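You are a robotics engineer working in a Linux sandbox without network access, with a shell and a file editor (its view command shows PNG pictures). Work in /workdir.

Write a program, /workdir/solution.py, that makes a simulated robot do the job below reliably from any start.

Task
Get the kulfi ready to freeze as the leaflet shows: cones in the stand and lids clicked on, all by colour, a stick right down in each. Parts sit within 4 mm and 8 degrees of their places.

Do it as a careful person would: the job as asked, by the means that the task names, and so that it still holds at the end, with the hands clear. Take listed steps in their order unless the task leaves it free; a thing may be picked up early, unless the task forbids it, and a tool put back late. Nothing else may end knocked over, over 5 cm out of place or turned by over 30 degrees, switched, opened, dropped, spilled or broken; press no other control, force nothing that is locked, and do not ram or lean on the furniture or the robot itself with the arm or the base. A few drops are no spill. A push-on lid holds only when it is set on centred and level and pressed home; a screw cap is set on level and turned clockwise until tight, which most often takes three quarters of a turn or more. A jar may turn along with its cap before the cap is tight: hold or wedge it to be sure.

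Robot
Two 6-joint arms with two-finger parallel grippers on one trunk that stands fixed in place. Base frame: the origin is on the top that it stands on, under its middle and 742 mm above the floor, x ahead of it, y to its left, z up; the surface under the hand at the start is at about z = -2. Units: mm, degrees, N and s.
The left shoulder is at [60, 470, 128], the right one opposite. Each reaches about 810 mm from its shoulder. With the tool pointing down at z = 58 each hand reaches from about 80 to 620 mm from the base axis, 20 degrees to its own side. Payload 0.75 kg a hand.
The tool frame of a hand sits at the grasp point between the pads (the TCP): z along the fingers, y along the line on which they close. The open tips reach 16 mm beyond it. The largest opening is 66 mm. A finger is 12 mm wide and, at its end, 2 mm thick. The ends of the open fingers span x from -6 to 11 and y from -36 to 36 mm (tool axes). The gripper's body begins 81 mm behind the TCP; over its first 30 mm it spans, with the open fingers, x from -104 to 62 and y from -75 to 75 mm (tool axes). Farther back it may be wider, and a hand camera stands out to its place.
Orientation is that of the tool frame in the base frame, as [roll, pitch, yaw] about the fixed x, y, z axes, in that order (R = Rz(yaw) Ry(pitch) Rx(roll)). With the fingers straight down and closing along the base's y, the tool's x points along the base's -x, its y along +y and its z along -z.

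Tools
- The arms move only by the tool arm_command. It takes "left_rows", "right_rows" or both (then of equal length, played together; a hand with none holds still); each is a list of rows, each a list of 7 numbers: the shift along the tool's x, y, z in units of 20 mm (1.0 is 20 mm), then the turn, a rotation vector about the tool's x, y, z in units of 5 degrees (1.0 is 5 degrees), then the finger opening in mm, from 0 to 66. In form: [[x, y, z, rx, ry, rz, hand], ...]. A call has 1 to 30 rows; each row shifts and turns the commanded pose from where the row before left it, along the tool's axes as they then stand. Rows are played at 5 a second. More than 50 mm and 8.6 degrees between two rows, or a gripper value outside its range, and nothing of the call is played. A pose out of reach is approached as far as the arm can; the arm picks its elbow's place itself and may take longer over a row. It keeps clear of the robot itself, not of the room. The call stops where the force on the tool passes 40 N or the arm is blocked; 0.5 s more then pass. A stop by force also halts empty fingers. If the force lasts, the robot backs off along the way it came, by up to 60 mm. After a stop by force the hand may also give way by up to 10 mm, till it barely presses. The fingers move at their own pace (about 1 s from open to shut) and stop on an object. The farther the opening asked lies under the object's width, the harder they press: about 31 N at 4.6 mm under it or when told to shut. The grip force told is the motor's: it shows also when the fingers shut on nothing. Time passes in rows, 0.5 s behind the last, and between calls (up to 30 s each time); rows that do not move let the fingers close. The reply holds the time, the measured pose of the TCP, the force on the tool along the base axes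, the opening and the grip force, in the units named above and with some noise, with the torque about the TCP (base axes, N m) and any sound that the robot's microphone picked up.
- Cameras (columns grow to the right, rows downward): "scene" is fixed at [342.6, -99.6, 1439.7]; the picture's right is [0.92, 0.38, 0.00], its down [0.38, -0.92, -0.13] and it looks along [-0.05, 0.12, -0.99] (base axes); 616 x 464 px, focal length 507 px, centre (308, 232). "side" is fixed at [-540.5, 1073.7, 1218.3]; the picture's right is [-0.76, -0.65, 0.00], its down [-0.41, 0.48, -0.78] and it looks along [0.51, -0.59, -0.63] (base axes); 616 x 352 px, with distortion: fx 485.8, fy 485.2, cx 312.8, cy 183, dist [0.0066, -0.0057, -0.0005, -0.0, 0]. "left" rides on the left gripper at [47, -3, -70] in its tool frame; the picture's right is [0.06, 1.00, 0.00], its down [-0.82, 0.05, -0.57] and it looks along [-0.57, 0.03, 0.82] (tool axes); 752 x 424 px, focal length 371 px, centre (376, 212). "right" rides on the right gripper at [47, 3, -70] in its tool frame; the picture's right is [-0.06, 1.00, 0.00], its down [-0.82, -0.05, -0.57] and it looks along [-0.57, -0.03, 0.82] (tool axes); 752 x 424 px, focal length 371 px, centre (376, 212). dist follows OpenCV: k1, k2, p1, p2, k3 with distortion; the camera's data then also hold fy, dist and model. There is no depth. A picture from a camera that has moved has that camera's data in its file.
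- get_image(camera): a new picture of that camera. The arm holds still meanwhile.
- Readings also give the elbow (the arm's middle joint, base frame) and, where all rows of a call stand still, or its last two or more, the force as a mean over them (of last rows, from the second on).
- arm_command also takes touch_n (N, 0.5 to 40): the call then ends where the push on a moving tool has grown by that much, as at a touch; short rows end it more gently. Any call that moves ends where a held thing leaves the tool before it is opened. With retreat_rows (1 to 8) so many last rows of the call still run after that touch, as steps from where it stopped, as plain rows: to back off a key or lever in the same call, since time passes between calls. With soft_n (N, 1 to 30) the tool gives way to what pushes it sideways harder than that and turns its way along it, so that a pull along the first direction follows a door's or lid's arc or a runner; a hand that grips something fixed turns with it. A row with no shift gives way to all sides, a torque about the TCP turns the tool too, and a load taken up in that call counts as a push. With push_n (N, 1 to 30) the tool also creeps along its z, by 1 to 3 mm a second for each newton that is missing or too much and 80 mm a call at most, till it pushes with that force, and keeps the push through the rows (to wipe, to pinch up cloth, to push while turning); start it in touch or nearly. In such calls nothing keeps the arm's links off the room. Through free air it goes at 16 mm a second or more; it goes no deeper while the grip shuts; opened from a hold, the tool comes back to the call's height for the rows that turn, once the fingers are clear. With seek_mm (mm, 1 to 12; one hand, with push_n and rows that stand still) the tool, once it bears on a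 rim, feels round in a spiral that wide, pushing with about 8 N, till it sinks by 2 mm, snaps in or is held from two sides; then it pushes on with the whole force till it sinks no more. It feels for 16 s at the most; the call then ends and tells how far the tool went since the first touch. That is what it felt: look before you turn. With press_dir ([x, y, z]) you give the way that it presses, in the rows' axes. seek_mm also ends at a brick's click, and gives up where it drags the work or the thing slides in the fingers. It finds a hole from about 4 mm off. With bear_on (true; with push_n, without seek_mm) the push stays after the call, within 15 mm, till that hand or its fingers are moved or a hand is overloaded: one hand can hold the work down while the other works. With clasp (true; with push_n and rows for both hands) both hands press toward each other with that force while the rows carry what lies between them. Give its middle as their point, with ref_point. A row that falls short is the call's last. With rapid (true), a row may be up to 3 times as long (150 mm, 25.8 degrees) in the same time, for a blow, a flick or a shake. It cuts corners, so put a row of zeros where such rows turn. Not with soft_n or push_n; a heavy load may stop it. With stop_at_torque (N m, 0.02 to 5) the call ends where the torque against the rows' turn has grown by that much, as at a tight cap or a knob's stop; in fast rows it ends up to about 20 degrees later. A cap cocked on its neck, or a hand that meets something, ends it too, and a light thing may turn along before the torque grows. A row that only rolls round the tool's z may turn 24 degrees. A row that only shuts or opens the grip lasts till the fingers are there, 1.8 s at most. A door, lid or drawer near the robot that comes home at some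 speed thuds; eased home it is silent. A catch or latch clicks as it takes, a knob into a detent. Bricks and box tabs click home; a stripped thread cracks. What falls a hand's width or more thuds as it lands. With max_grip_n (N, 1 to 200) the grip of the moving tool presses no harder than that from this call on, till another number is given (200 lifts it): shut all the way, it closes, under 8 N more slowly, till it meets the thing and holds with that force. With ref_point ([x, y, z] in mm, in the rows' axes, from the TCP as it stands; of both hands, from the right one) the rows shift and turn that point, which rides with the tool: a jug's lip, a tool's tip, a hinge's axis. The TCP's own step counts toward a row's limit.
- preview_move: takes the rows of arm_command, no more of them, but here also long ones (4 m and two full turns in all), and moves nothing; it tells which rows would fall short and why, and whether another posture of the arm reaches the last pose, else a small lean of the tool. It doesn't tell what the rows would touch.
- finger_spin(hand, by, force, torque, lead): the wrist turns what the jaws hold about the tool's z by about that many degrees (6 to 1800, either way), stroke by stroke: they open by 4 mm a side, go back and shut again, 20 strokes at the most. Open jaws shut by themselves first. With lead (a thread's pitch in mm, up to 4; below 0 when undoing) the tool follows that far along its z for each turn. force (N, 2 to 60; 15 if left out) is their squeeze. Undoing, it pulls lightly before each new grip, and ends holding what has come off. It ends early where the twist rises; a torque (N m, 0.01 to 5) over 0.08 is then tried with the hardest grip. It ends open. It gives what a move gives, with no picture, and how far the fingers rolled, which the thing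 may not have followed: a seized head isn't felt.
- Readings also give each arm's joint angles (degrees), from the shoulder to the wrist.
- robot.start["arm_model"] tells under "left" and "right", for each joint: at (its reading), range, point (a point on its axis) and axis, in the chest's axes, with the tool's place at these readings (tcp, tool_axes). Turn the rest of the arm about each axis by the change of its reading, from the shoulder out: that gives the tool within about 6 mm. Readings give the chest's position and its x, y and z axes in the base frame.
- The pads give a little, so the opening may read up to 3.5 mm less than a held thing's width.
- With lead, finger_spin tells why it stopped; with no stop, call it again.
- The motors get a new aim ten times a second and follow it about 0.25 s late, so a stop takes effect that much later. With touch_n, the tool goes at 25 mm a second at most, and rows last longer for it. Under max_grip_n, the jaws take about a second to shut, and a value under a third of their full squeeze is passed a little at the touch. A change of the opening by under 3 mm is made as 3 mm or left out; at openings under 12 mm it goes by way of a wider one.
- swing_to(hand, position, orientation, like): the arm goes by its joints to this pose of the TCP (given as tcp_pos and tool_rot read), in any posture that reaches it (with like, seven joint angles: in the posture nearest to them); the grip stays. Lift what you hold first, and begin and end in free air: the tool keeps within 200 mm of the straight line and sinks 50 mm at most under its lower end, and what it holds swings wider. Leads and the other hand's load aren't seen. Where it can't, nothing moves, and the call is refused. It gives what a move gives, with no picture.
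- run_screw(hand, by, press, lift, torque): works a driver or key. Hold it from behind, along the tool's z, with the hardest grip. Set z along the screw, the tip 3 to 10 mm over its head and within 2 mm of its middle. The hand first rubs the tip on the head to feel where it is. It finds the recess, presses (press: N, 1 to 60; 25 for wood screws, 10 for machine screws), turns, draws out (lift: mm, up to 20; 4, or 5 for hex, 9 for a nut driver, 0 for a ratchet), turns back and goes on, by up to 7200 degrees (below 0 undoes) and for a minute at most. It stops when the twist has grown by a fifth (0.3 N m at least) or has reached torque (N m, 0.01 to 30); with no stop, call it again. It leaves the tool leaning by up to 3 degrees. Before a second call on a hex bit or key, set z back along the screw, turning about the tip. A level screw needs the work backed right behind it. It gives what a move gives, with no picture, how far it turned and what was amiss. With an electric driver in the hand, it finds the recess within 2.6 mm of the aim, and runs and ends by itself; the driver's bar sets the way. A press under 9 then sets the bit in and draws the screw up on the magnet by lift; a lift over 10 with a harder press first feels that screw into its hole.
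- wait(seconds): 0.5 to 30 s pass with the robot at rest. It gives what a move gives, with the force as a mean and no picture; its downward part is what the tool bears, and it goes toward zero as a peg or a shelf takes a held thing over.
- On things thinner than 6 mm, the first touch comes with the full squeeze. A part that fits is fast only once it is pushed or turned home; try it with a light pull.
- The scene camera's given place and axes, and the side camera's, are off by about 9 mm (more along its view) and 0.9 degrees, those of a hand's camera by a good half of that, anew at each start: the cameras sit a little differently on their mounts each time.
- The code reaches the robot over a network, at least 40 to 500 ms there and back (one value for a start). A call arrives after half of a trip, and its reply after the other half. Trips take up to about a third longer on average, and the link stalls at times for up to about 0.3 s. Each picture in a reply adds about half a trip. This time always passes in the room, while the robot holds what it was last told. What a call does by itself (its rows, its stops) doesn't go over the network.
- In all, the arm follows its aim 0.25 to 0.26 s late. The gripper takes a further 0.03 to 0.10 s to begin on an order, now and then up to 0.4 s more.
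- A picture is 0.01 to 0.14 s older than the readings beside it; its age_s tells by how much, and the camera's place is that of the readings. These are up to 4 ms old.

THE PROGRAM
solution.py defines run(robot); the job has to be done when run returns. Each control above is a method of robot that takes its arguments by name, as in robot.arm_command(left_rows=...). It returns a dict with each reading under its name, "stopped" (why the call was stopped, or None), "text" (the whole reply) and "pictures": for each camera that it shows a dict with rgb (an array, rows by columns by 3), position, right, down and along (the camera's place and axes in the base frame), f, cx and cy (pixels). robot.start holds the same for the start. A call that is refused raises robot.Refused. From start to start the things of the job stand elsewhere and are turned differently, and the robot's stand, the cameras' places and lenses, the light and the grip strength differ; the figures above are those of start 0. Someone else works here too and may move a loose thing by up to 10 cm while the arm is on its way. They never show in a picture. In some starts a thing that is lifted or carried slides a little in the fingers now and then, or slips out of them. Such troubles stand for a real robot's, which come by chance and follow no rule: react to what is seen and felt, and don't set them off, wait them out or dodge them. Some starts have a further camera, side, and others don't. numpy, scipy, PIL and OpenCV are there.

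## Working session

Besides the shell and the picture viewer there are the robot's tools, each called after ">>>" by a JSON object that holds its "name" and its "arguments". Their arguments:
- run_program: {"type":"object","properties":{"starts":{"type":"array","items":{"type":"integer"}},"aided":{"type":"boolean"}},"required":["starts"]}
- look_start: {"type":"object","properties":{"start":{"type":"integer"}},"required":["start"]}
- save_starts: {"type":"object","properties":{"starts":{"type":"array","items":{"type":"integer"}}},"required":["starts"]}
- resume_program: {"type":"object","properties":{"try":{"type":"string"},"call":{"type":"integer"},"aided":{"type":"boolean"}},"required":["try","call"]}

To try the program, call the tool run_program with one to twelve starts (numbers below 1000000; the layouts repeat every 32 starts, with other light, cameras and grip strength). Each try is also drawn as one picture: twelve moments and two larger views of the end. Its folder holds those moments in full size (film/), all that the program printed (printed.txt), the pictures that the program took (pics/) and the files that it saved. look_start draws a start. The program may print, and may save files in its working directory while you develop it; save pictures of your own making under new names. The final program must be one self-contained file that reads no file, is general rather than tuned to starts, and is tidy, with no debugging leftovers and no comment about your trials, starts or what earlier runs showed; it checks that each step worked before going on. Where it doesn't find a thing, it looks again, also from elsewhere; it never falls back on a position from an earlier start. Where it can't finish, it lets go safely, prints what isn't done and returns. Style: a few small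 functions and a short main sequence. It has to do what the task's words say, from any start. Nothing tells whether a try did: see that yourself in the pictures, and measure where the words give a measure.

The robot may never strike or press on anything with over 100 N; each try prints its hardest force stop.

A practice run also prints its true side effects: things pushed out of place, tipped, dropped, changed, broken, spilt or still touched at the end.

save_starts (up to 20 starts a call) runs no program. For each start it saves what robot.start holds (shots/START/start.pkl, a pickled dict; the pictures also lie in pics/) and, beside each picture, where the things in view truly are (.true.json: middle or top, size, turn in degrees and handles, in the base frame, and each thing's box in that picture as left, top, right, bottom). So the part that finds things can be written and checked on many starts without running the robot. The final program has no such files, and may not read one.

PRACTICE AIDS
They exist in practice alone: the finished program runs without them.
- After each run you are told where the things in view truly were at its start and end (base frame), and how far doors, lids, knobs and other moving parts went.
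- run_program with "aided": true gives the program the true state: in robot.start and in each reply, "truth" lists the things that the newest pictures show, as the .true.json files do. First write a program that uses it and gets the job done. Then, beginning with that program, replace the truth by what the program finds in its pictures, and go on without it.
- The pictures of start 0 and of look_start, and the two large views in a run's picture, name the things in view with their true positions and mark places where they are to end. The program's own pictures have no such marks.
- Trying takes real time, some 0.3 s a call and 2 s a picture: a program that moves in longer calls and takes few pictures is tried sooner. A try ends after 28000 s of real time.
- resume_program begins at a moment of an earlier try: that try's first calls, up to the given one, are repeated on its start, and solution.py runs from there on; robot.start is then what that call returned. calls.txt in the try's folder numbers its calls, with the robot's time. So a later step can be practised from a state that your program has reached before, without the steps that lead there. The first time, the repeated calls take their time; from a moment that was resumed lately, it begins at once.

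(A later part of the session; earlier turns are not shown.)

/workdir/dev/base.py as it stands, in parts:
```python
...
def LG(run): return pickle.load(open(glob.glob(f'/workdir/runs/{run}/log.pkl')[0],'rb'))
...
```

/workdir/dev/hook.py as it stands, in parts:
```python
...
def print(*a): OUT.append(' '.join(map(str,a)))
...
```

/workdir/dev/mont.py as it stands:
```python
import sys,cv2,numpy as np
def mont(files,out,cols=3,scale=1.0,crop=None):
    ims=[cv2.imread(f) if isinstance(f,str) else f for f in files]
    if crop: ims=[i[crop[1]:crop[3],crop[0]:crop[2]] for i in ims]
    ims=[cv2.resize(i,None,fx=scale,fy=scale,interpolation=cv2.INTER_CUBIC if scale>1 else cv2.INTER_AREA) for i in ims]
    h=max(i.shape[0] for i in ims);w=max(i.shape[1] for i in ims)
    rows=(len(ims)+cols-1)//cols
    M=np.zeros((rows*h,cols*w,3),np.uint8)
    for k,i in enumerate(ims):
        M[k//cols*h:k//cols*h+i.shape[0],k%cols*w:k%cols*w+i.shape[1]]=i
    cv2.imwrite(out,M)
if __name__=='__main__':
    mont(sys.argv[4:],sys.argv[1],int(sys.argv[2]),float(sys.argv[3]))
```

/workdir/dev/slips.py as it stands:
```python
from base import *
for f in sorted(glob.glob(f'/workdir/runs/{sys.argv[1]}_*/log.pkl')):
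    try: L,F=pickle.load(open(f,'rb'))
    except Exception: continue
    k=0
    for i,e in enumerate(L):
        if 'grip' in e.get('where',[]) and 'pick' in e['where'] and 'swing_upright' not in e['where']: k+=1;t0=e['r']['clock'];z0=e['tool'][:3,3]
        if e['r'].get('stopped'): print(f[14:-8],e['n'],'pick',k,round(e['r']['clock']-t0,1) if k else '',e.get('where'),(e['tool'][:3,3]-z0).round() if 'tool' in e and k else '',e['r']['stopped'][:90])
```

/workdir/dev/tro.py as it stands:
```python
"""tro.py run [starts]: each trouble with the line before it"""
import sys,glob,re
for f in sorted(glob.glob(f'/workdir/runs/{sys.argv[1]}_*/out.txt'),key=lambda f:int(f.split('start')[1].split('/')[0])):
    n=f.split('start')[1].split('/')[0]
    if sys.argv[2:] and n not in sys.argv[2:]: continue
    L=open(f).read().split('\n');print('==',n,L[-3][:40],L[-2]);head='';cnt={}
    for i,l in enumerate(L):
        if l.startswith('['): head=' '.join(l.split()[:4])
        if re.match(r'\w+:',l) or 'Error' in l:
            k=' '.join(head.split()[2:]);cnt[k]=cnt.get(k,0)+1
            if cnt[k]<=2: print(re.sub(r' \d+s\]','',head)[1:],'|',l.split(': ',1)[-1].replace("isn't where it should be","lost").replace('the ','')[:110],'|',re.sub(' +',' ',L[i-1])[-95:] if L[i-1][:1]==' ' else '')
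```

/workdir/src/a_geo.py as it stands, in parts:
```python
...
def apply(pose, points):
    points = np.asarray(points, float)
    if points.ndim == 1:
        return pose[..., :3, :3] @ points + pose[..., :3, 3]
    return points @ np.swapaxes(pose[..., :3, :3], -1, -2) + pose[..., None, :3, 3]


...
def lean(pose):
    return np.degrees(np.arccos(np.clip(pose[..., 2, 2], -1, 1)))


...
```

>>> {"name": "run_program", "arguments": {"starts": [2,4,5,8,10,19,3,12,14,15,16,17], "aided": true}}

```text
start 2: the program ran to its end; ended at 1599 s after 741 calls; force stops 0; side effects: none; picture: runs/016_start2/film.png
truly, at the start (base frame, mm): kulfi stand middle [303.0, -16.0, 20.0], turned -110.0 degrees; blue kulfi cone middle [453.0, 279.0, 45.0], turned -79.0 degrees; kulfi stick middle [204.0, -362.0, 70.0], turned -97.0 degrees; green kulfi cone middle [232.0, 422.0, 35.0], turned 78.0 degrees; kulfi stick middle [253.0, -368.0, 70.0], turned -97.0 degrees; orange kulfi cone middle [445.0, 204.0, 45.0], turned -95.0 degrees; kulfi stick middle [303.0, -374.0, 70.0], turned -97.0 degrees; pink kulfi cone middle [345.0, 240.0, 45.0], turned -32.0 degrees; kulfi stick middle [352.0, -380.0, 70.0], turned -97.0 degrees; brown kulfi cone middle [182.0, 203.0, 35.0], turned -170.0 degrees; kulfi stick middle [402.0, -386.0, 70.0], turned -97.0 degrees; blue kulfi lid middle [127.0, -212.0, 4.0], turned 70.0 degrees; green kulfi lid middle [357.0, -305.0, 14.0], turned -97.0 degrees; orange kulfi lid middle [413.0, -207.0, 14.0], turned 98.0 degrees; pink kulfi lid middle [261.0, -324.0, 14.0], turned 84.0 degrees; brown kulfi lid middle [321.0, -225.0, 14.0], turned -97.0 degrees
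truly, at the end (base frame, mm): kulfi stand middle [303.0, -16.0, 20.0], turned -110.0 degrees; blue kulfi cone middle [357.0, 48.0, 42.0], turned -82.0 degrees; kulfi stick middle [330.0, -26.0, 71.0], turned 144.0 degrees; green kulfi cone middle [330.0, -26.0, 42.0], turned 145.0 degrees; kulfi stick middle [304.0, -100.0, 71.0], turned 152.0 degrees; orange kulfi cone middle [305.0, -100.0, 42.0], turned 124.0 degrees; kulfi stick middle [356.0, 48.0, 71.0], turned 64.0 degrees; pink kulfi cone middle [282.0, 33.0, 42.0], turned -52.0 degrees; kulfi stick middle [282.0, 33.0, 71.0], turned 33.0 degrees; brown kulfi cone middle [257.0, -41.0, 42.0], turned -169.0 degrees; kulfi stick middle [257.0, -40.0, 71.0], turned -50.0 degrees; blue kulfi lid middle [357.0, 48.0, 83.0], turned -115.0 degrees; green kulfi lid middle [330.0, -26.0, 83.0], turned 145.0 degrees; orange kulfi lid middle [305.0, -100.0, 83.0], turned 141.0 degrees; pink kulfi lid middle [282.0, 33.0, 83.0], turned -133.0 degrees; brown kulfi lid middle [257.0, -41.0, 83.0], turned 34.0 degrees
The kulfi is ready to freeze.
[741 1599s] cpu 175 real 2428

start 4: the program ran to its end; ended at 1847 s after 765 calls; force stops 0; side effects: none; picture: runs/016_start4/film.png
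truly, at the start (base frame, mm): kulfi stand middle [271.0, 28.0, 23.0], turned -107.0 degrees; blue kulfi cone middle [472.0, 372.0, 48.0], turned 54.0 degrees; kulfi stick middle [219.0, -354.0, 73.0], turned -92.0 degrees; green kulfi cone middle [192.0, 395.0, 38.0], turned 168.0 degrees; kulfi stick middle [268.0, -356.0, 73.0], turned -92.0 degrees; orange kulfi cone middle [424.0, 239.0, 48.0], turned -91.0 degrees; kulfi stick middle [318.0, -358.0, 73.0], turned -92.0 degrees; pink kulfi cone middle [347.0, 354.0, 48.0], turned -95.0 degrees; kulfi stick middle [368.0, -360.0, 73.0], turned -92.0 degrees; brown kulfi cone middle [152.0, 280.0, 38.0], turned -38.0 degrees; blue kulfi lid middle [134.0, -238.0, 7.0], turned 132.0 degrees; green kulfi lid middle [366.0, -285.0, 17.0], turned -92.0 degrees; orange kulfi lid middle [426.0, -144.0, 12.0], turned -75.0 degrees; pink kulfi lid middle [276.0, -282.0, 17.0], turned -92.0 degrees; brown kulfi lid middle [324.0, -208.0, 17.0], turned -92.0 degrees; lid board middle [321.0, -283.0, 17.0], turned -92.0 degrees
truly, at the end (base frame, mm): kulfi stand middle [271.0, 28.0, 23.0], turned -107.0 degrees; blue kulfi cone middle [322.0, 94.0, 45.0], turned 15.0 degrees; kulfi stick middle [323.0, 94.0, 74.0], turned 72.0 degrees; green kulfi cone middle [299.0, 20.0, 45.0], turned 6.0 degrees; kulfi stick middle [249.0, 77.0, 74.0], turned 176.0 degrees; orange kulfi cone middle [277.0, -56.0, 45.0], turned -132.0 degrees; kulfi stick middle [225.0, 0.0, 74.0], turned -166.0 degrees; pink kulfi cone middle [248.0, 76.0, 45.0], turned -129.0 degrees; kulfi stick middle [299.0, 20.0, 74.0], turned 179.0 degrees; brown kulfi cone middle [225.0, 0.0, 45.0], turned 178.0 degrees; kulfi stick middle [277.0, -56.0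, 74.0], turned -52.0 degrees; blue kulfi lid middle [322.0, 94.0, 86.0], turned -67.0 degrees; green kulfi lid middle [299.0, 20.0, 86.0], turned 117.0 degrees; orange kulfi lid middle [277.0, -56.0, 86.0], turned -59.0 degrees; pink kulfi lid middle [248.0, 76.0, 86.0], turned 86.0 degrees; brown kulfi lid middle [225.0, 0.0, 86.0], turned -80.0 degrees
The kulfi is ready to freeze.
[765 1846s] cpu 177 real 2670

start 5: the program ran to its end; ended at 1755 s after 717 calls; force stops 0; side effects: none; picture: runs/016_start5/film.png
truly, at the start (base frame, mm): kulfi stand middle [307.0, -92.0, 26.0], turned 169.0 degrees; blue kulfi cone middle [447.0, 310.0, 52.0], turned -91.0 degrees; kulfi stick middle [249.0, -425.0, 77.0], turned -85.0 degrees; green kulfi cone middle [188.0, 299.0, 42.0], turned -46.0 degrees; kulfi stick middle [299.0, -421.0, 77.0], turned -85.0 degrees; orange kulfi cone middle [425.0, 72.0, 16.0], turned 177.0 degrees; kulfi stick middle [349.0, -416.0, 77.0], turned -85.0 degrees; pink kulfi cone middle [366.0, 247.0, 52.0], turned -91.0 degrees; kulfi stick middle [398.0, -412.0, 77.0], turned -85.0 degrees; brown kulfi cone middle [244.0, 207.0, 52.0], turned 35.0 degrees; kulfi stick middle [448.0, -407.0, 77.0], turned -85.0 degrees; blue kulfi lid middle [169.0, -320.0, 10.0], turned 34.0 degrees; green kulfi lid middle [392.0, -363.0, 20.0], turned 72.0 degrees; orange kulfi lid middle [421.0, -232.0, 20.0], turned 84.0 degrees; pink kulfi lid middle [297.0, -346.0, 20.0], turned -85.0 degrees; brown kulfi lid middle [335.0, -267.0, 20.0], turned -85.0 degrees
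truly, at the end (base frame, mm): kulfi stand middle [307.0, -92.0, 26.0], turned 169.0 degrees; blue kulfi cone middle [379.0, -137.0, 49.0], turned -30.0 degrees; kulfi stick middle [379.0, -137.0, 78.0], turned -165.0 degrees; green kulfi cone middle [301.0, -122.0, 49.0], turned 46.0 degrees; kulfi stick middle [301.0, -122.0, 78.0], turned -172.0 degrees; orange kulfi cone middle [225.0, -108.0, 49.0], turned -124.0 degrees; kulfi stick middle [276.0, -50.0, 78.0], turned -42.0 degrees; pink kulfi cone middle [353.0, -65.0, 49.0], turned -117.0 degrees; kulfi stick middle [225.0, -108.0, 78.0], turned -145.0 degrees; brown kulfi cone middle [276.0, -50.0, 49.0], turned 30.0 degrees; kulfi stick middle [352.0, -65.0, 78.0], turned -36.0 degrees; blue kulfi lid middle [379.0, -137.0, 89.0], turned -46.0 degrees; green kulfi lid middle [301.0, -122.0, 89.0], turned -69.0 degrees; orange kulfi lid middle [225.0, -108.0, 89.0], turned 172.0 degrees; pink kulfi lid middle [352.0, -65.0, 89.0], turned 32.0 degrees; brown kulfi lid middle [276.0, -50.0, 89.0], turned -13.0 degrees
The kulfi is ready to freeze.
[717 1754s] cpu 170 real 2657

start 8: the program ran to its end; ended at 1764 s after 808 calls; force stops 0; side effects: none; picture: runs/016_start8/film.png
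truly, at the start (base frame, mm): kulfi stand middle [300.0, -15.0, 18.0], turned -90.0 degrees; blue kulfi cone middle [418.0, 381.0, 44.0], turned 120.0 degrees; kulfi stick middle [285.0, -403.0, 69.0], turned -87.0 degrees; green kulfi cone middle [193.0, 415.0, 8.0], turned -160.0 degrees; kulfi stick middle [335.0, -400.0, 69.0], turned -87.0 degrees; orange kulfi cone middle [442.0, 189.0, 44.0], turned -104.0 degrees; kulfi stick middle [385.0, -397.0, 69.0], turned -87.0 degrees; pink kulfi cone middle [326.0, 266.0, 44.0], turned -84.0 degrees; kulfi stick middle [435.0, -394.0, 69.0], turned -87.0 degrees; brown kulfi cone middle [192.0, 69.0, 8.0], turned -17.0 degrees; kulfi stick middle [485.0, -391.0, 69.0], turned -87.0 degrees; blue kulfi lid middle [176.0, -246.0, 3.0], turned 80.0 degrees; green kulfi lid middle [425.0, -320.0, 13.0], turned -87.0 degrees; orange kulfi lid middle [453.0, -233.0, 13.0], turned 103.0 degrees; pink kulfi lid middle [336.0, -325.0, 13.0], turned -87.0 degrees; brown kulfi lid middle [376.0, -248.0, 13.0], turned -87.0 degrees
truly, at the end (base frame, mm): kulfi stand middle [300.0, -15.0, 18.0], turned -90.0 degrees; blue kulfi cone middle [331.0, 63.0, 41.0], turned 95.0 degrees; kulfi stick middle [331.0, 64.0, 70.0], turned 69.0 degrees; green kulfi cone middle [329.0, -15.0, 41.0], turned 59.0 degrees; kulfi stick middle [265.0, -54.0, 70.0], turned -160.0 degrees; orange kulfi cone middle [329.0, -92.0, 41.0], turned -131.0 degrees; kulfi stick middle [330.0, -14.0, 70.0], turned -41.0 degrees; pink kulfi cone middle [265.0, 25.0, 41.0], turned -108.0 degrees; kulfi stick middle [266.0, 25.0, 70.0], turned -23.0 degrees; brown kulfi cone middle [265.0, -54.0, 41.0], turned 97.0 degrees; kulfi stick middle [330.0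, -93.0, 70.0], turned -43.0 degrees; blue kulfi lid middle [331.0, 63.0, 81.0], turned -99.0 degrees; green kulfi lid middle [329.0, -15.0, 81.0], turned -23.0 degrees; orange kulfi lid middle [329.0, -92.0, 81.0], turned 45.0 degrees; pink kulfi lid middle [265.0, 25.0, 81.0], turned 68.0 degrees; brown kulfi lid middle [265.0, -54.0, 81.0], turned -31.0 degrees
The kulfi is ready to freeze.
[808 1764s] cpu 200 real 2650

start 10: the program ran to its end; ended at 1736 s after 746 calls; force stops 0; side effects: none; picture: runs/016_start10/film.png
truly, at the start (base frame, mm): kulfi stand middle [282.0, -46.0, 18.0], turned -81.0 degrees; blue kulfi cone middle [371.0, 338.0, 43.0], turned -91.0 degrees; kulfi stick middle [266.0, -395.0, 68.0], turned -84.0 degrees; green kulfi cone middle [110.0, 264.0, 8.0], turned -85.0 degrees; kulfi stick middle [316.0, -390.0, 68.0], turned -84.0 degrees; orange kulfi cone middle [388.0, 145.0, 8.0], turned -13.0 degrees; kulfi stick middle [366.0, -385.0, 68.0], turned -84.0 degrees; pink kulfi cone middle [290.0, 301.0, 43.0], turned -76.0 degrees; kulfi stick middle [415.0, -380.0, 68.0], turned -84.0 degrees; brown kulfi cone middle [241.0, 163.0, 43.0], turned -59.0 degrees; blue kulfi lid middle [188.0, -237.0, 7.0], turned -62.0 degrees; green kulfi lid middle [403.0, -305.0, 12.0], turned -84.0 degrees; orange kulfi lid middle [448.0, -161.0, 9.0], turned 9.0 degrees; pink kulfi lid middle [305.0, -334.0, 12.0], turned 96.0 degrees; brown kulfi lid middle [351.0, -235.0, 12.0], turned -84.0 degrees; lid board middle [358.0, -310.0, 12.0], turned -84.0 degrees
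truly, at the end (base frame, mm): kulfi stand middle [282.0, -46.0, 18.0], turned -81.0 degrees; blue kulfi cone middle [299.0, 36.0, 40.0], turned -134.0 degrees; kulfi stick middle [252.0, -90.0, 69.0], turned -169.0 degrees; green kulfi cone middle [310.0, -41.0, 40.0], turned -48.0 degrees; kulfi stick middle [242.0, -14.0, 69.0], turned -178.0 degrees; orange kulfi cone middle [324.0, -118.0, 40.0], turned -68.0 degrees; kulfi stick middle [298.0, 36.0, 69.0], turned 172.0 degrees; pink kulfi cone middle [242.0, -14.0, 40.0], turned 15.0 degrees; kulfi stick middle [324.0, -118.0, 69.0], turned -43.0 degrees; brown kulfi cone middle [253.0, -91.0, 40.0], turned -77.0 degrees; kulfi stick middle [310.0, -41.0, 69.0], turned -31.0 degrees; blue kulfi lid middle [299.0, 36.0, 81.0], turned -160.0 degrees; green kulfi lid middle [310.0, -41.0, 81.0], turned -44.0 degrees; orange kulfi lid middle [324.0, -118.0, 81.0], turned 46.0 degrees; pink kulfi lid middle [242.0, -14.0, 81.0], turned -115.0 degrees; brown kulfi lid middle [253.0, -91.0, 81.0], turned -50.0 degrees
The kulfi is ready to freeze.
[746 1736s] cpu 157 real 2465

start 19: the program ran to its end; ended at 1970 s after 799 calls; force stops 0; side effects: none; picture: runs/016_start19/film.png
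truly, at the start (base frame, mm): kulfi stand middle [296.0, -85.0, 22.0], turned 155.0 degrees; blue kulfi cone middle [500.0, 405.0, 11.0], turned 132.0 degrees; kulfi stick middle [229.0, -432.0, 72.0], turned -89.0 degrees; green kulfi cone middle [230.0, 265.0, 47.0], turned 58.0 degrees; kulfi stick middle [279.0, -431.0, 72.0], turned -89.0 degrees; orange kulfi cone middle [423.0, 38.0, 11.0], turned 0.0 degrees; kulfi stick middle [329.0, -431.0, 72.0], turned -89.0 degrees; pink kulfi cone middle [365.0, 208.0, 47.0], turned -86.0 degrees; kulfi stick middle [379.0, -430.0, 72.0], turned -89.0 degrees; brown kulfi cone middle [291.0, 92.0, 47.0], turned 50.0 degrees; kulfi stick middle [429.0, -430.0, 72.0], turned -89.0 degrees; blue kulfi lid middle [190.0, -327.0, 16.0], turned -76.0 degrees; green kulfi lid middle [373.0, -355.0, 16.0], turned -89.0 degrees; orange kulfi lid middle [442.0, -254.0, 16.0], turned -122.0 degrees; pink kulfi lid middle [283.0, -356.0, 16.0], turned -89.0 degrees; brown kulfi lid middle [327.0, -281.0, 16.0], turned -89.0 degrees
truly, at the end (base frame, mm): kulfi stand middle [296.0, -85.0, 22.0], turned 155.0 degrees; blue kulfi cone middle [354.0, -144.0, 44.0], turned -10.0 degrees; kulfi stick middle [346.0, -71.0, 73.0], turned -158.0 degrees; green kulfi cone middle [282.0, -113.0, 44.0], turned 156.0 degrees; kulfi stick middle [212.0, -80.0, 73.0], turned -120.0 degrees; orange kulfi cone middle [212.0, -80.0, 44.0], turned 81.0 degrees; kulfi stick middle [353.0, -143.0, 73.0], turned -148.0 degrees; pink kulfi cone middle [346.0, -70.0, 44.0], turned -104.0 degrees; kulfi stick middle [281.0, -112.0, 73.0], turned -139.0 degrees; brown kulfi cone middle [275.0, -37.0, 44.0], turned 33.0 degrees; kulfi stick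 middle [275.0, -38.0, 73.0], turned -150.0 degrees; blue kulfi lid middle [354.0, -144.0, 85.0], turned -157.0 degrees; green kulfi lid middle [282.0, -112.0, 85.0], turned 134.0 degrees; orange kulfi lid middle [212.0, -80.0, 85.0], turned -70.0 degrees; pink kulfi lid middle [346.0, -70.0, 85.0], turned -105.0 degrees; brown kulfi lid middle [275.0, -37.0, 85.0], turned -113.0 degrees
The kulfi is ready to freeze.
[799 1970s] cpu 181 real 2868

start 3: the program ran to its end; ended at 1664 s after 730 calls; force stops 0; side effects: none; picture: runs/016_start3/film.png
truly, at the start (base frame, mm): kulfi stand middle [345.0, -22.0, 17.0], turned -107.0 degrees; blue kulfi cone middle [485.0, 367.0, 7.0], turned -52.0 degrees; kulfi stick middle [270.0, -412.0, 68.0], turned -84.0 degrees; green kulfi cone middle [192.0, 379.0, 43.0], turned -110.0 degrees; kulfi stick middle [320.0, -407.0, 68.0], turned -84.0 degrees; orange kulfi cone middle [398.0, 162.0, 43.0], turned -107.0 degrees; kulfi stick middle [369.0, -402.0, 68.0], turned -84.0 degrees; pink kulfi cone middle [311.0, 275.0, 43.0], turned -84.0 degrees; kulfi stick middle [419.0, -397.0, 68.0], turned -84.0 degrees; brown kulfi cone middle [250.0, 168.0, 43.0], turned -46.0 degrees; kulfi stick middle [469.0, -392.0, 68.0], turned -84.0 degrees; blue kulfi lid middle [244.0, -256.0, 11.0], turned -25.0 degrees; green kulfi lid middle [407.0, -323.0, 11.0], turned -84.0 degrees; orange kulfi lid middle [460.0, -220.0, 11.0], turned -115.0 degrees; pink kulfi lid middle [317.0, -332.0, 11.0], turned -84.0 degrees; brown kulfi lid middle [354.0, -223.0, 11.0], turned 129.0 degrees
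truly, at the end (base frame, mm): kulfi stand middle [345.0, -22.0, 17.0], turned -107.0 degrees; blue kulfi cone middle [397.0, 45.0, 40.0], turned -86.0 degrees; kulfi stick middle [373.0, -29.0, 69.0], turned -82.0 degrees; green kulfi cone middle [373.0, -29.0, 40.0], turned 72.0 degrees; kulfi stick middle [300.0, -48.0, 69.0], turned -67.0 degrees; orange kulfi cone middle [351.0, -105.0, 40.0], turned -31.0 degrees; kulfi stick middle [350.0, -104.0, 69.0], turned -45.0 degrees; pink kulfi cone middle [324.0, 26.0, 40.0], turned -100.0 degrees; kulfi stick middle [397.0, 46.0, 69.0], turned 56.0 degrees; brown kulfi cone middle [300.0, -48.0, 40.0], turned -56.0 degrees; kulfi stick middle [324.0, 26.0, 69.0], turned -38.0 degrees; blue kulfi lid middle [397.0, 45.0, 80.0], turned 164.0 degrees; green kulfi lid middle [373.0, -29.0, 80.0], turned 121.0 degrees; orange kulfi lid middle [351.0, -105.0, 80.0], turned 163.0 degrees; pink kulfi lid middle [324.0, 26.0, 80.0], turned 68.0 degrees; brown kulfi lid middle [300.0, -48.0, 80.0], turned -85.0 degrees
The kulfi is ready to freeze.
[730 1664s] cpu 169 real 2569

start 12: the program ran to its end; ended at 1603 s after 723 calls; force stops 0; side effects: none; picture: runs/016_start12/film.png
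truly, at the start (base frame, mm): kulfi stand middle [317.0, 13.0, 22.0], turned -92.0 degrees; blue kulfi cone middle [403.0, 332.0, 47.0], turned -131.0 degrees; kulfi stick middle [236.0, -377.0, 72.0], turned -88.0 degrees; green kulfi cone middle [206.0, 390.0, 47.0], turned -10.0 degrees; kulfi stick middle [286.0, -375.0, 72.0], turned -88.0 degrees; orange kulfi cone middle [397.0, 210.0, 47.0], turned 35.0 degrees; kulfi stick middle [336.0, -373.0, 72.0], turned -88.0 degrees; pink kulfi cone middle [298.0, 246.0, 47.0], turned -34.0 degrees; kulfi stick middle [386.0, -372.0, 72.0], turned -88.0 degrees; brown kulfi cone middle [142.0, 150.0, 37.0], turned 135.0 degrees; kulfi stick middle [436.0, -370.0, 72.0], turned -88.0 degrees; blue kulfi lid middle [184.0, -275.0, 13.0], turned 31.0 degrees; green kulfi lid middle [380.0, -316.0, 16.0], turned -103.0 degrees; orange kulfi lid middle [427.0, -201.0, 16.0], turned -137.0 degrees; pink kulfi lid middle [289.0, -300.0, 16.0], turned -88.0 degrees; brown kulfi lid middle [331.0, -174.0, 16.0], turned 19.0 degrees
truly, at the end (base frame, mm): kulfi stand middle [317.0, 13.0, 22.0], turned -92.0 degrees; blue kulfi cone middle [350.0, 90.0, 44.0], turned -157.0 degrees; kulfi stick middle [281.0, -25.0, 73.0], turned 172.0 degrees; green kulfi cone middle [348.0, 12.0, 44.0], turned -152.0 degrees; kulfi stick middle [345.0, -67.0, 73.0], turned 173.0 degrees; orange kulfi cone middle [346.0, -67.0, 44.0], turned 5.0 degrees; kulfi stick middle [282.0, 54.0, 73.0], turned -175.0 degrees; pink kulfi cone middle [282.0, 53.0, 44.0], turned -50.0 degrees; kulfi stick middle [350.0, 91.0, 73.0], turned 55.0 degrees; brown kulfi cone middle [281.0, -25.0, 44.0], turned 154.0 degrees; kulfi stick middle [348.0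, 11.0, 73.0], turned -46.0 degrees; blue kulfi lid middle [350.0, 90.0, 85.0], turned -120.0 degrees; green kulfi lid middle [348.0, 12.0, 85.0], turned 106.0 degrees; orange kulfi lid middle [346.0, -67.0, 85.0], turned -88.0 degrees; pink kulfi lid middle [282.0, 53.0, 85.0], turned 88.0 degrees; brown kulfi lid middle [281.0, -25.0, 85.0], turned 8.0 degrees
The kulfi is ready to freeze.
[723 1603s] cpu 181 real 2509

start 14: the program ran to its end; ended at 1798 s after 780 calls; force stops 0; side effects: none; picture: runs/016_start14/film.png
truly, at the start (base frame, mm): kulfi stand middle [390.0, -42.0, 18.0], turned -85.0 degrees; blue kulfi cone middle [434.0, 388.0, 44.0], turned -53.0 degrees; kulfi stick middle [291.0, -395.0, 69.0], turned -86.0 degrees; green kulfi cone middle [203.0, 288.0, 44.0], turned -51.0 degrees; kulfi stick middle [341.0, -391.0, 69.0], turned -86.0 degrees; orange kulfi cone middle [520.0, 262.0, 8.0], turned 117.0 degrees; kulfi stick middle [391.0, -387.0, 69.0], turned -86.0 degrees; pink kulfi cone middle [335.0, 265.0, 44.0], turned -84.0 degrees; kulfi stick middle [441.0, -383.0, 69.0], turned -86.0 degrees; brown kulfi cone middle [222.0, 193.0, 44.0], turned 147.0 degrees; kulfi stick middle [491.0, -380.0, 69.0], turned -86.0 degrees; blue kulfi lid middle [252.0, -291.0, 12.0], turned 114.0 degrees; green kulfi lid middle [430.0, -309.0, 12.0], turned -86.0 degrees; orange kulfi lid middle [470.0, -231.0, 12.0], turned -86.0 degrees; pink kulfi lid middle [341.0, -316.0, 12.0], turned -86.0 degrees; brown kulfi lid middle [380.0, -238.0, 12.0], turned -86.0 degrees
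truly, at the end (base frame, mm): kulfi stand middle [390.0, -42.0, 18.0], turned -85.0 degrees; blue kulfi cone middle [413.0, 39.0, 41.0], turned -96.0 degrees; kulfi stick middle [353.0, -7.0, 70.0], turned 74.0 degrees; green kulfi cone middle [419.0, -39.0, 41.0], turned 60.0 degrees; kulfi stick middle [357.0, -83.0, 70.0], turned 59.0 degrees; orange kulfi cone middle [426.0, -117.0, 41.0], turned 123.0 degrees; kulfi stick middle [413.0, 40.0, 70.0], turned 56.0 degrees; pink kulfi cone middle [353.0, -6.0, 41.0], turned -102.0 degrees; kulfi stick middle [426.0, -118.0, 70.0], turned -56.0 degrees; brown kulfi cone middle [358.0, -83.0, 41.0], turned -93.0 degrees; kulfi stick middle [419.0, -39.0, 70.0], turned -42.0 degrees; blue kulfi lid middle [413.0, 39.0, 81.0], turned -76.0 degrees; green kulfi lid middle [419.0, -39.0, 81.0], turned 30.0 degrees; orange kulfi lid middle [426.0, -117.0, 81.0], turned -19.0 degrees; pink kulfi lid middle [353.0, -6.0, 81.0], turned 62.0 degrees; brown kulfi lid middle [358.0, -83.0, 81.0], turned -135.0 degrees
The kulfi is ready to freeze.
[780 1798s] cpu 191 real 2655

start 15: the program ran to its end; ended at 1520 s after 701 calls; force stops 0; side effects: none; picture: runs/016_start15/film.png
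truly, at the start (base frame, mm): kulfi stand middle [321.0, -49.0, 19.0], turned -91.0 degrees; blue kulfi cone middle [427.0, 309.0, 45.0], turned -31.0 degrees; kulfi stick middle [281.0, -410.0, 70.0], turned -90.0 degrees; green kulfi cone middle [223.0, 342.0, 45.0], turned 71.0 degrees; kulfi stick middle [331.0, -410.0, 70.0], turned -90.0 degrees; orange kulfi cone middle [445.0, 245.0, 45.0], turned -113.0 degrees; kulfi stick middle [381.0, -409.0, 70.0], turned -90.0 degrees; pink kulfi cone middle [334.0, 254.0, 45.0], turned -79.0 degrees; kulfi stick middle [431.0, -409.0, 70.0], turned -90.0 degrees; brown kulfi cone middle [285.0, 130.0, 45.0], turned 98.0 degrees; kulfi stick middle [481.0, -409.0, 70.0], turned -90.0 degrees; blue kulfi lid middle [231.0, -317.0, 11.0], turned -137.0 degrees; green kulfi lid middle [422.0, -351.0, 13.0], turned 34.0 degrees; orange kulfi lid middle [470.0, -197.0, 10.0], turned 117.0 degrees; pink kulfi lid middle [336.0, -335.0, 13.0], turned -90.0 degrees; brown kulfi lid middle [379.0, -226.0, 13.0], turned 56.0 degrees
truly, at the end (base frame, mm): kulfi stand middle [321.0, -49.0, 19.0], turned -91.0 degrees; blue kulfi cone middle [352.0, 29.0, 42.0], turned -51.0 degrees; kulfi stick middle [285.0, -88.0, 71.0], turned -175.0 degrees; green kulfi cone middle [350.0, -49.0, 42.0], turned -91.0 degrees; kulfi stick middle [350.0, -128.0, 71.0], turned -168.0 degrees; orange kulfi cone middle [350.0, -129.0, 42.0], turned 106.0 degrees; kulfi stick middle [288.0, -10.0, 71.0], turned -32.0 degrees; pink kulfi cone middle [287.0, -9.0, 42.0], turned -107.0 degrees; kulfi stick middle [353.0, 29.0, 71.0], turned -37.0 degrees; brown kulfi cone middle [285.0, -88.0, 42.0], turned 85.0 degrees; kulfi stick middle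 [350.0, -50.0, 71.0], turned -47.0 degrees; blue kulfi lid middle [352.0, 29.0, 82.0], turned 103.0 degrees; green kulfi lid middle [350.0, -49.0, 82.0], turned -58.0 degrees; orange kulfi lid middle [350.0, -129.0, 82.0], turned 41.0 degrees; pink kulfi lid middle [287.0, -9.0, 82.0], turned 66.0 degrees; brown kulfi lid middle [285.0, -88.0, 82.0], turned 73.0 degrees
The kulfi is ready to freeze.
[701 1520s] cpu 161 real 2332

start 16: the program ran to its end; ended at 1518 s after 642 calls; force stops 0; side effects: none; picture: runs/016_start16/film.png
truly, at the start (base frame, mm): kulfi stand middle [268.0, -12.0, 21.0], turned -102.0 degrees; blue kulfi cone middle [424.0, 295.0, 47.0], turned 171.0 degrees; kulfi stick middle [223.0, -383.0, 72.0], turned -90.0 degrees; green kulfi cone middle [169.0, 331.0, 47.0], turned 124.0 degrees; kulfi stick middle [273.0, -383.0, 72.0], turned -90.0 degrees; orange kulfi cone middle [395.0, 189.0, 47.0], turned -158.0 degrees; kulfi stick middle [323.0, -383.0, 72.0], turned -90.0 degrees; pink kulfi cone middle [277.0, 250.0, 47.0], turned 16.0 degrees; kulfi stick middle [373.0, -384.0, 72.0], turned -90.0 degrees; brown kulfi cone middle [208.0, 177.0, 47.0], turned 105.0 degrees; kulfi stick middle [423.0, -384.0, 72.0], turned -90.0 degrees; blue kulfi lid middle [209.0, -228.0, 16.0], turned 67.0 degrees; green kulfi lid middle [368.0, -309.0, 16.0], turned -90.0 degrees; orange kulfi lid middle [446.0, -289.0, 16.0], turned 100.0 degrees; pink kulfi lid middle [278.0, -308.0, 16.0], turned -90.0 degrees; brown kulfi lid middle [324.0, -233.0, 16.0], turned -90.0 degrees
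truly, at the end (base frame, mm): kulfi stand middle [268.0, -12.0, 21.0], turned -102.0 degrees; blue kulfi cone middle [314.0, 58.0, 44.0], turned 119.0 degrees; kulfi stick middle [280.0, -95.0, 73.0], turned 169.0 degrees; green kulfi cone middle [169.0, 331.0, 47.0], turned 124.0 degrees; kulfi stick middle [226.0, -42.0, 73.0], turned 172.0 degrees; orange kulfi cone middle [280.0, -95.0, 44.0], turned -178.0 degrees; kulfi stick middle [314.0, 57.0, 73.0], turned 64.0 degrees; pink kulfi cone middle [242.0, 33.0, 44.0], turned -11.0 degrees; kulfi stick middle [373.0, -384.0, 72.0], turned -90.0 degrees; brown kulfi cone middle [225.0, -43.0, 44.0], turned 106.0 degrees; kulfi stick middle [243.0, 33.0, 73.0], turned -29.0 degrees; blue kulfi lid middle [314.0, 58.0, 84.0], turned -95.0 degrees; green kulfi lid middle [368.0, -309.0, 16.0], turned -90.0 degrees; orange kulfi lid middle [280.0, -95.0, 84.0], turned 140.0 degrees; pink kulfi lid middle [242.0, 33.0, 84.0], turned 70.0 degrees; brown kulfi lid middle [225.0, -43.0, 84.0], turned -61.0 degrees
Not done: green cone, green lid, green stick
[642 1518s] cpu 353 real 2468

start 17: the program ran to its end; ended at 851 s after 446 calls; force stops 0; side effects: ku cone2 is still touched; picture: runs/016_start17/film.png
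truly, at the start (base frame, mm): kulfi stand middle [361.0, -42.0, 24.0], turned -12.0 degrees; blue kulfi cone middle [401.0, 318.0, 50.0], turned -86.0 degrees; kulfi stick middle [305.0, -404.0, 75.0], turned -83.0 degrees; green kulfi cone middle [133.0, 256.0, 40.0], turned 12.0 degrees; kulfi stick middle [355.0, -398.0, 75.0], turned -83.0 degrees; orange kulfi cone middle [473.0, 83.0, 14.0], turned 11.0 degrees; kulfi stick middle [404.0, -392.0, 75.0], turned -83.0 degrees; pink kulfi cone middle [350.0, 200.0, 50.0], turned -92.0 degrees; kulfi stick middle [454.0, -386.0, 75.0], turned -83.0 degrees; brown kulfi cone middle [170.0, 88.0, 40.0], turned -42.0 degrees; kulfi stick middle [504.0, -380.0, 75.0], turned -83.0 degrees; blue kulfi lid middle [192.0, -257.0, 8.0], turned 158.0 degrees; green kulfi lid middle [436.0, -338.0, 18.0], turned 156.0 degrees; orange kulfi lid middle [495.0, -215.0, 18.0], turned 123.0 degrees; pink kulfi lid middle [351.0, -323.0, 18.0], turned -83.0 degrees; brown kulfi lid middle [387.0, -243.0, 18.0], turned -83.0 degrees
truly, at the end (base frame, mm): kulfi stand middle [361.0, -42.0, 24.0], turned -12.0 degrees; blue kulfi cone middle [401.0, 318.0, 50.0], turned -86.0 degrees; kulfi stick middle [305.0, -404.0, 75.0], turned -83.0 degrees; green kulfi cone middle [133.0, 256.0, 40.0], turned 12.0 degrees; kulfi stick middle [355.0, -398.0, 75.0], turned -83.0 degrees; orange kulfi cone middle [152.0, 111.0, 343.0], turned -61.0 degrees; kulfi stick middle [404.0, -392.0, 75.0], turned -83.0 degrees; pink kulfi cone middle [317.0, -67.0, 47.0], turned -99.0 degrees; kulfi stick middle [454.0, -386.0, 75.0], turned -83.0 degrees; brown kulfi cone middle [392.0, -84.0, 47.0], turned 95.0 degrees; kulfi stick middle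 [504.0, -380.0, 75.0], turned -83.0 degrees; blue kulfi lid middle [192.0, -257.0, 8.0], turned 158.0 degrees; green kulfi lid middle [436.0, -338.0, 18.0], turned 156.0 degrees; orange kulfi lid middle [495.0, -215.0, 18.0], turned 123.0 degrees; pink kulfi lid middle [351.0, -323.0, 18.0], turned -83.0 degrees; brown kulfi lid middle [387.0, -243.0, 18.0], turned -83.0 degrees
Not done: blue cone, green cone, orange cone, blue lid, pink lid, green lid, brown lid, orange lid, blue stick, pink stick, green stick, brown stick, orange stick
[446 850s] cpu 128 real 1515
```

```bash
cd /workdir && python dev/tro.py 016 | cut -c1-200 | sed 's/The kulfi is ready to freeze.*//'; cd dev; python slips.py 016; head -3 ../runs/016_start16/out.txt; tail -32 ../runs/016_start17/out.txt | cut -c1-150 | uniq -c | head -40; grep -A12 -m1 "cone orange" ../runs/016_start17/out.txt | cut -c1-150
```

```text
== 2 
333 lid blue | it is caught on its way in |  20:0.2,21.7 12:1.2,13.1 6:1.1,6.2 3:0.7,1.8 2:0.4,1.0 -6:0.8,-6.6 -12:2.0,-6.9
== 3 
== 4 
460 lid brown | brown lid lost |  M pick lid [468] 0 [0. 0. 0.] z -42.7 d[ 69.3 -40.6 -1.3] tilt 0/0.7 br
491 found lid | brown lid lost | 
== 5 
597 stick orange | it has shifted in hand |  M measure_hold stick [612, 614] 0.89 [-0.6 1.3 2.1] z 74.3 d[ 0.3 -0.5 -0.8] tilt 1/1.0 ku
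== 8 
236 cone green | it isn't in its place yet |  M locate cone [255, 257] 0.67 [-2.9 -0.2 9.3] z -43.1 d[1.4 0. 2.4] tilt 75/75.5 gr
476 lid green | green lid lost |  M pick lid [484] 0 [0. 0. 0.] z -42.3 d[-52.2 71.5 -0.7] tilt 0/0.3 br
507 found lid | green lid lost | 
== 10 
154 cone orange | it isn't in its place yet |  M locate cone [178, 180] 0.82 [-1.3 -1. -2. ] z -55.4 d[-0.2 0.1 0.9] tilt 0/0.2 or
== 12 
== 14 
154 cone orange | it isn't in its place yet |  M locate cone [188, 190] 0.87 [ 0.7 1.3 -3.7] z -56.4 d[1.3 0.9 2.9] tilt 0/0.2 or
529 lid orange | orange lid lost |  M pick lid [536] 0 [0. 0. 0.] z -42.7 d[-75.1 -40.9 -1.3] tilt 0/0.8 or
560 found lid | orange lid lost | 
== 15 
== 16 Not done: green cone, green lid, green s [642 1518s] cpu 353 real 2468
== 17 Not done: blue cone, green cone, orange  [446 850s] cpu 128 real 1515
222 cone orange | arm has no room there |  M measure_hold cone [254] 0.71 [-1.5 1.3 6. ] z 108.4 d[ 14.1 -15.7 -77. ] tilt 12/161.7 or
260 cone orange | arm has no room there | 
== 19 
154 cone blue | it is caught on its way in |  20:1.2,19.6 12:0.8,12.5 6:0.5,3.5 3:0.1,3.5 -10:1.5,-10.5 -25:2.0,-18.6
411 lid pink | grip missed it |  pick lid [418] 0.83 [-0.3 0.3 0.5] z -43.4 d[ 3.7 -0.1 -0.6] tilt 0/0.2 pi miss[-0.8 1.3 -0.7]
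445 found lid | pink lid lost | 
[63 158s] cal 28 [0.17 0.18 0.22 0.15 0.1  0.03] [0.48 0.52 0.66]
[139 427s] found cone br0.81/br pi0.83/pi bl0.82/bl or0.81/or
[170 520s] found lid br0.83/br pi0.88/pi gr0.85/gr bl0.82/bl or0.84/or
      1 [308 691s] cone orange 162 [148. 124. 395.]
      1 fit_part: the arm has no room there
      1 [314 700s] cone orange 162 [148. 124. 395.]
      1 fit_part: the arm has no room there
      1 [320 710s] cone orange 162 [148. 124. 395.]
      1 fit_part: the arm has no room there
     24 clear_hands: the arm has no room there
      1 Not done: blue cone, green cone, orange cone, blue lid, pink lid, green lid, brown lid, orange lid, blue stick, pink stick, green stick, brown stick, 
      1 [446 850s] cpu 128 real 1515
[222 542s] cone orange 84 [490.  63.  17.]
   M locate cone [225, 227] 0.7 [-0.2 -1.3 -1.2] z -45.0 d[0.9 1.4 2.7] tilt 84/82.8 or
   M pick cone [229] 0.52 [0.5 1.  0.8] z -44.3 d[0.5 0.5 1.9] tilt 84/82.7 or miss[ 1.6 -0.5  2.7]
   M measure_hold cone [239] 0.69 [-0.6  0.8  4.3] z 103.5 d[ 10.5 -14.  -72.4] tilt 12/165.3 or
   M measure_hold cone [244] 0.71 [ 0.9 -1.  -4.5] z 97.1 d[ 10.6 -14.5 -67.2] tilt 12/159.7 or
   M measure_hold cone [249] 0.71 [-1.   1.   4.5] z 104.1 d[ 10.6 -13.9 -72. ] tilt 12/165.3 or
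   M measure_hold cone [254] 0.71 [-1.5  1.3  6. ] z 108.4 d[ 14.1 -15.7 -77. ] tilt 12/161.7 or
fit_part: the arm has no room there
[260 612s] cone orange 162 [148. 124. 175.]
fit_part: the arm has no room there
[266 623s] cone orange 162 [148. 124. 285.]
fit_part: the arm has no room there
[272 634s] cone orange 162 [148. 124. 364.]
```

```bash
cd /workdir/dev && export OMP_NUM_THREADS=1 && python show.py 016_start16 64-92 s.5 && cp /tmp/m.png /tmp/m1.png; python show.py 016_start17 229 239 s1 && python - <<'E'
from base import *
L,F=LG('016_start17')
for f in F:
    if 239 in f[0]: print(round(f[4],2),lean(f[5]).round(1),lean(f[3]).round(1),apply(f[3],70*Z))
E
```

```text
0.62 163.0 162.9 [148.94 121.1   85.93]
0.62 163.0 161.0 [147.57 122.88  93.17]
0.69 166.0 165.3 [148.32 121.78  88.14]
0.39 139.0 139.1 [145.4  128.03  88.09]
0.59 157.0 159.3 [149.13 119.3   81.89]
0.62 163.0 161.0 [147.57 122.88  93.17]
0.69 166.0 165.3 [148.32 121.78  88.14]
0.39 139.0 139.1 [145.4  128.03  88.09]
0.58 160.0 160.8 [147.65 122.88  93.02]
0.59 157.0 159.3 [149.13 119.3   81.89]
```

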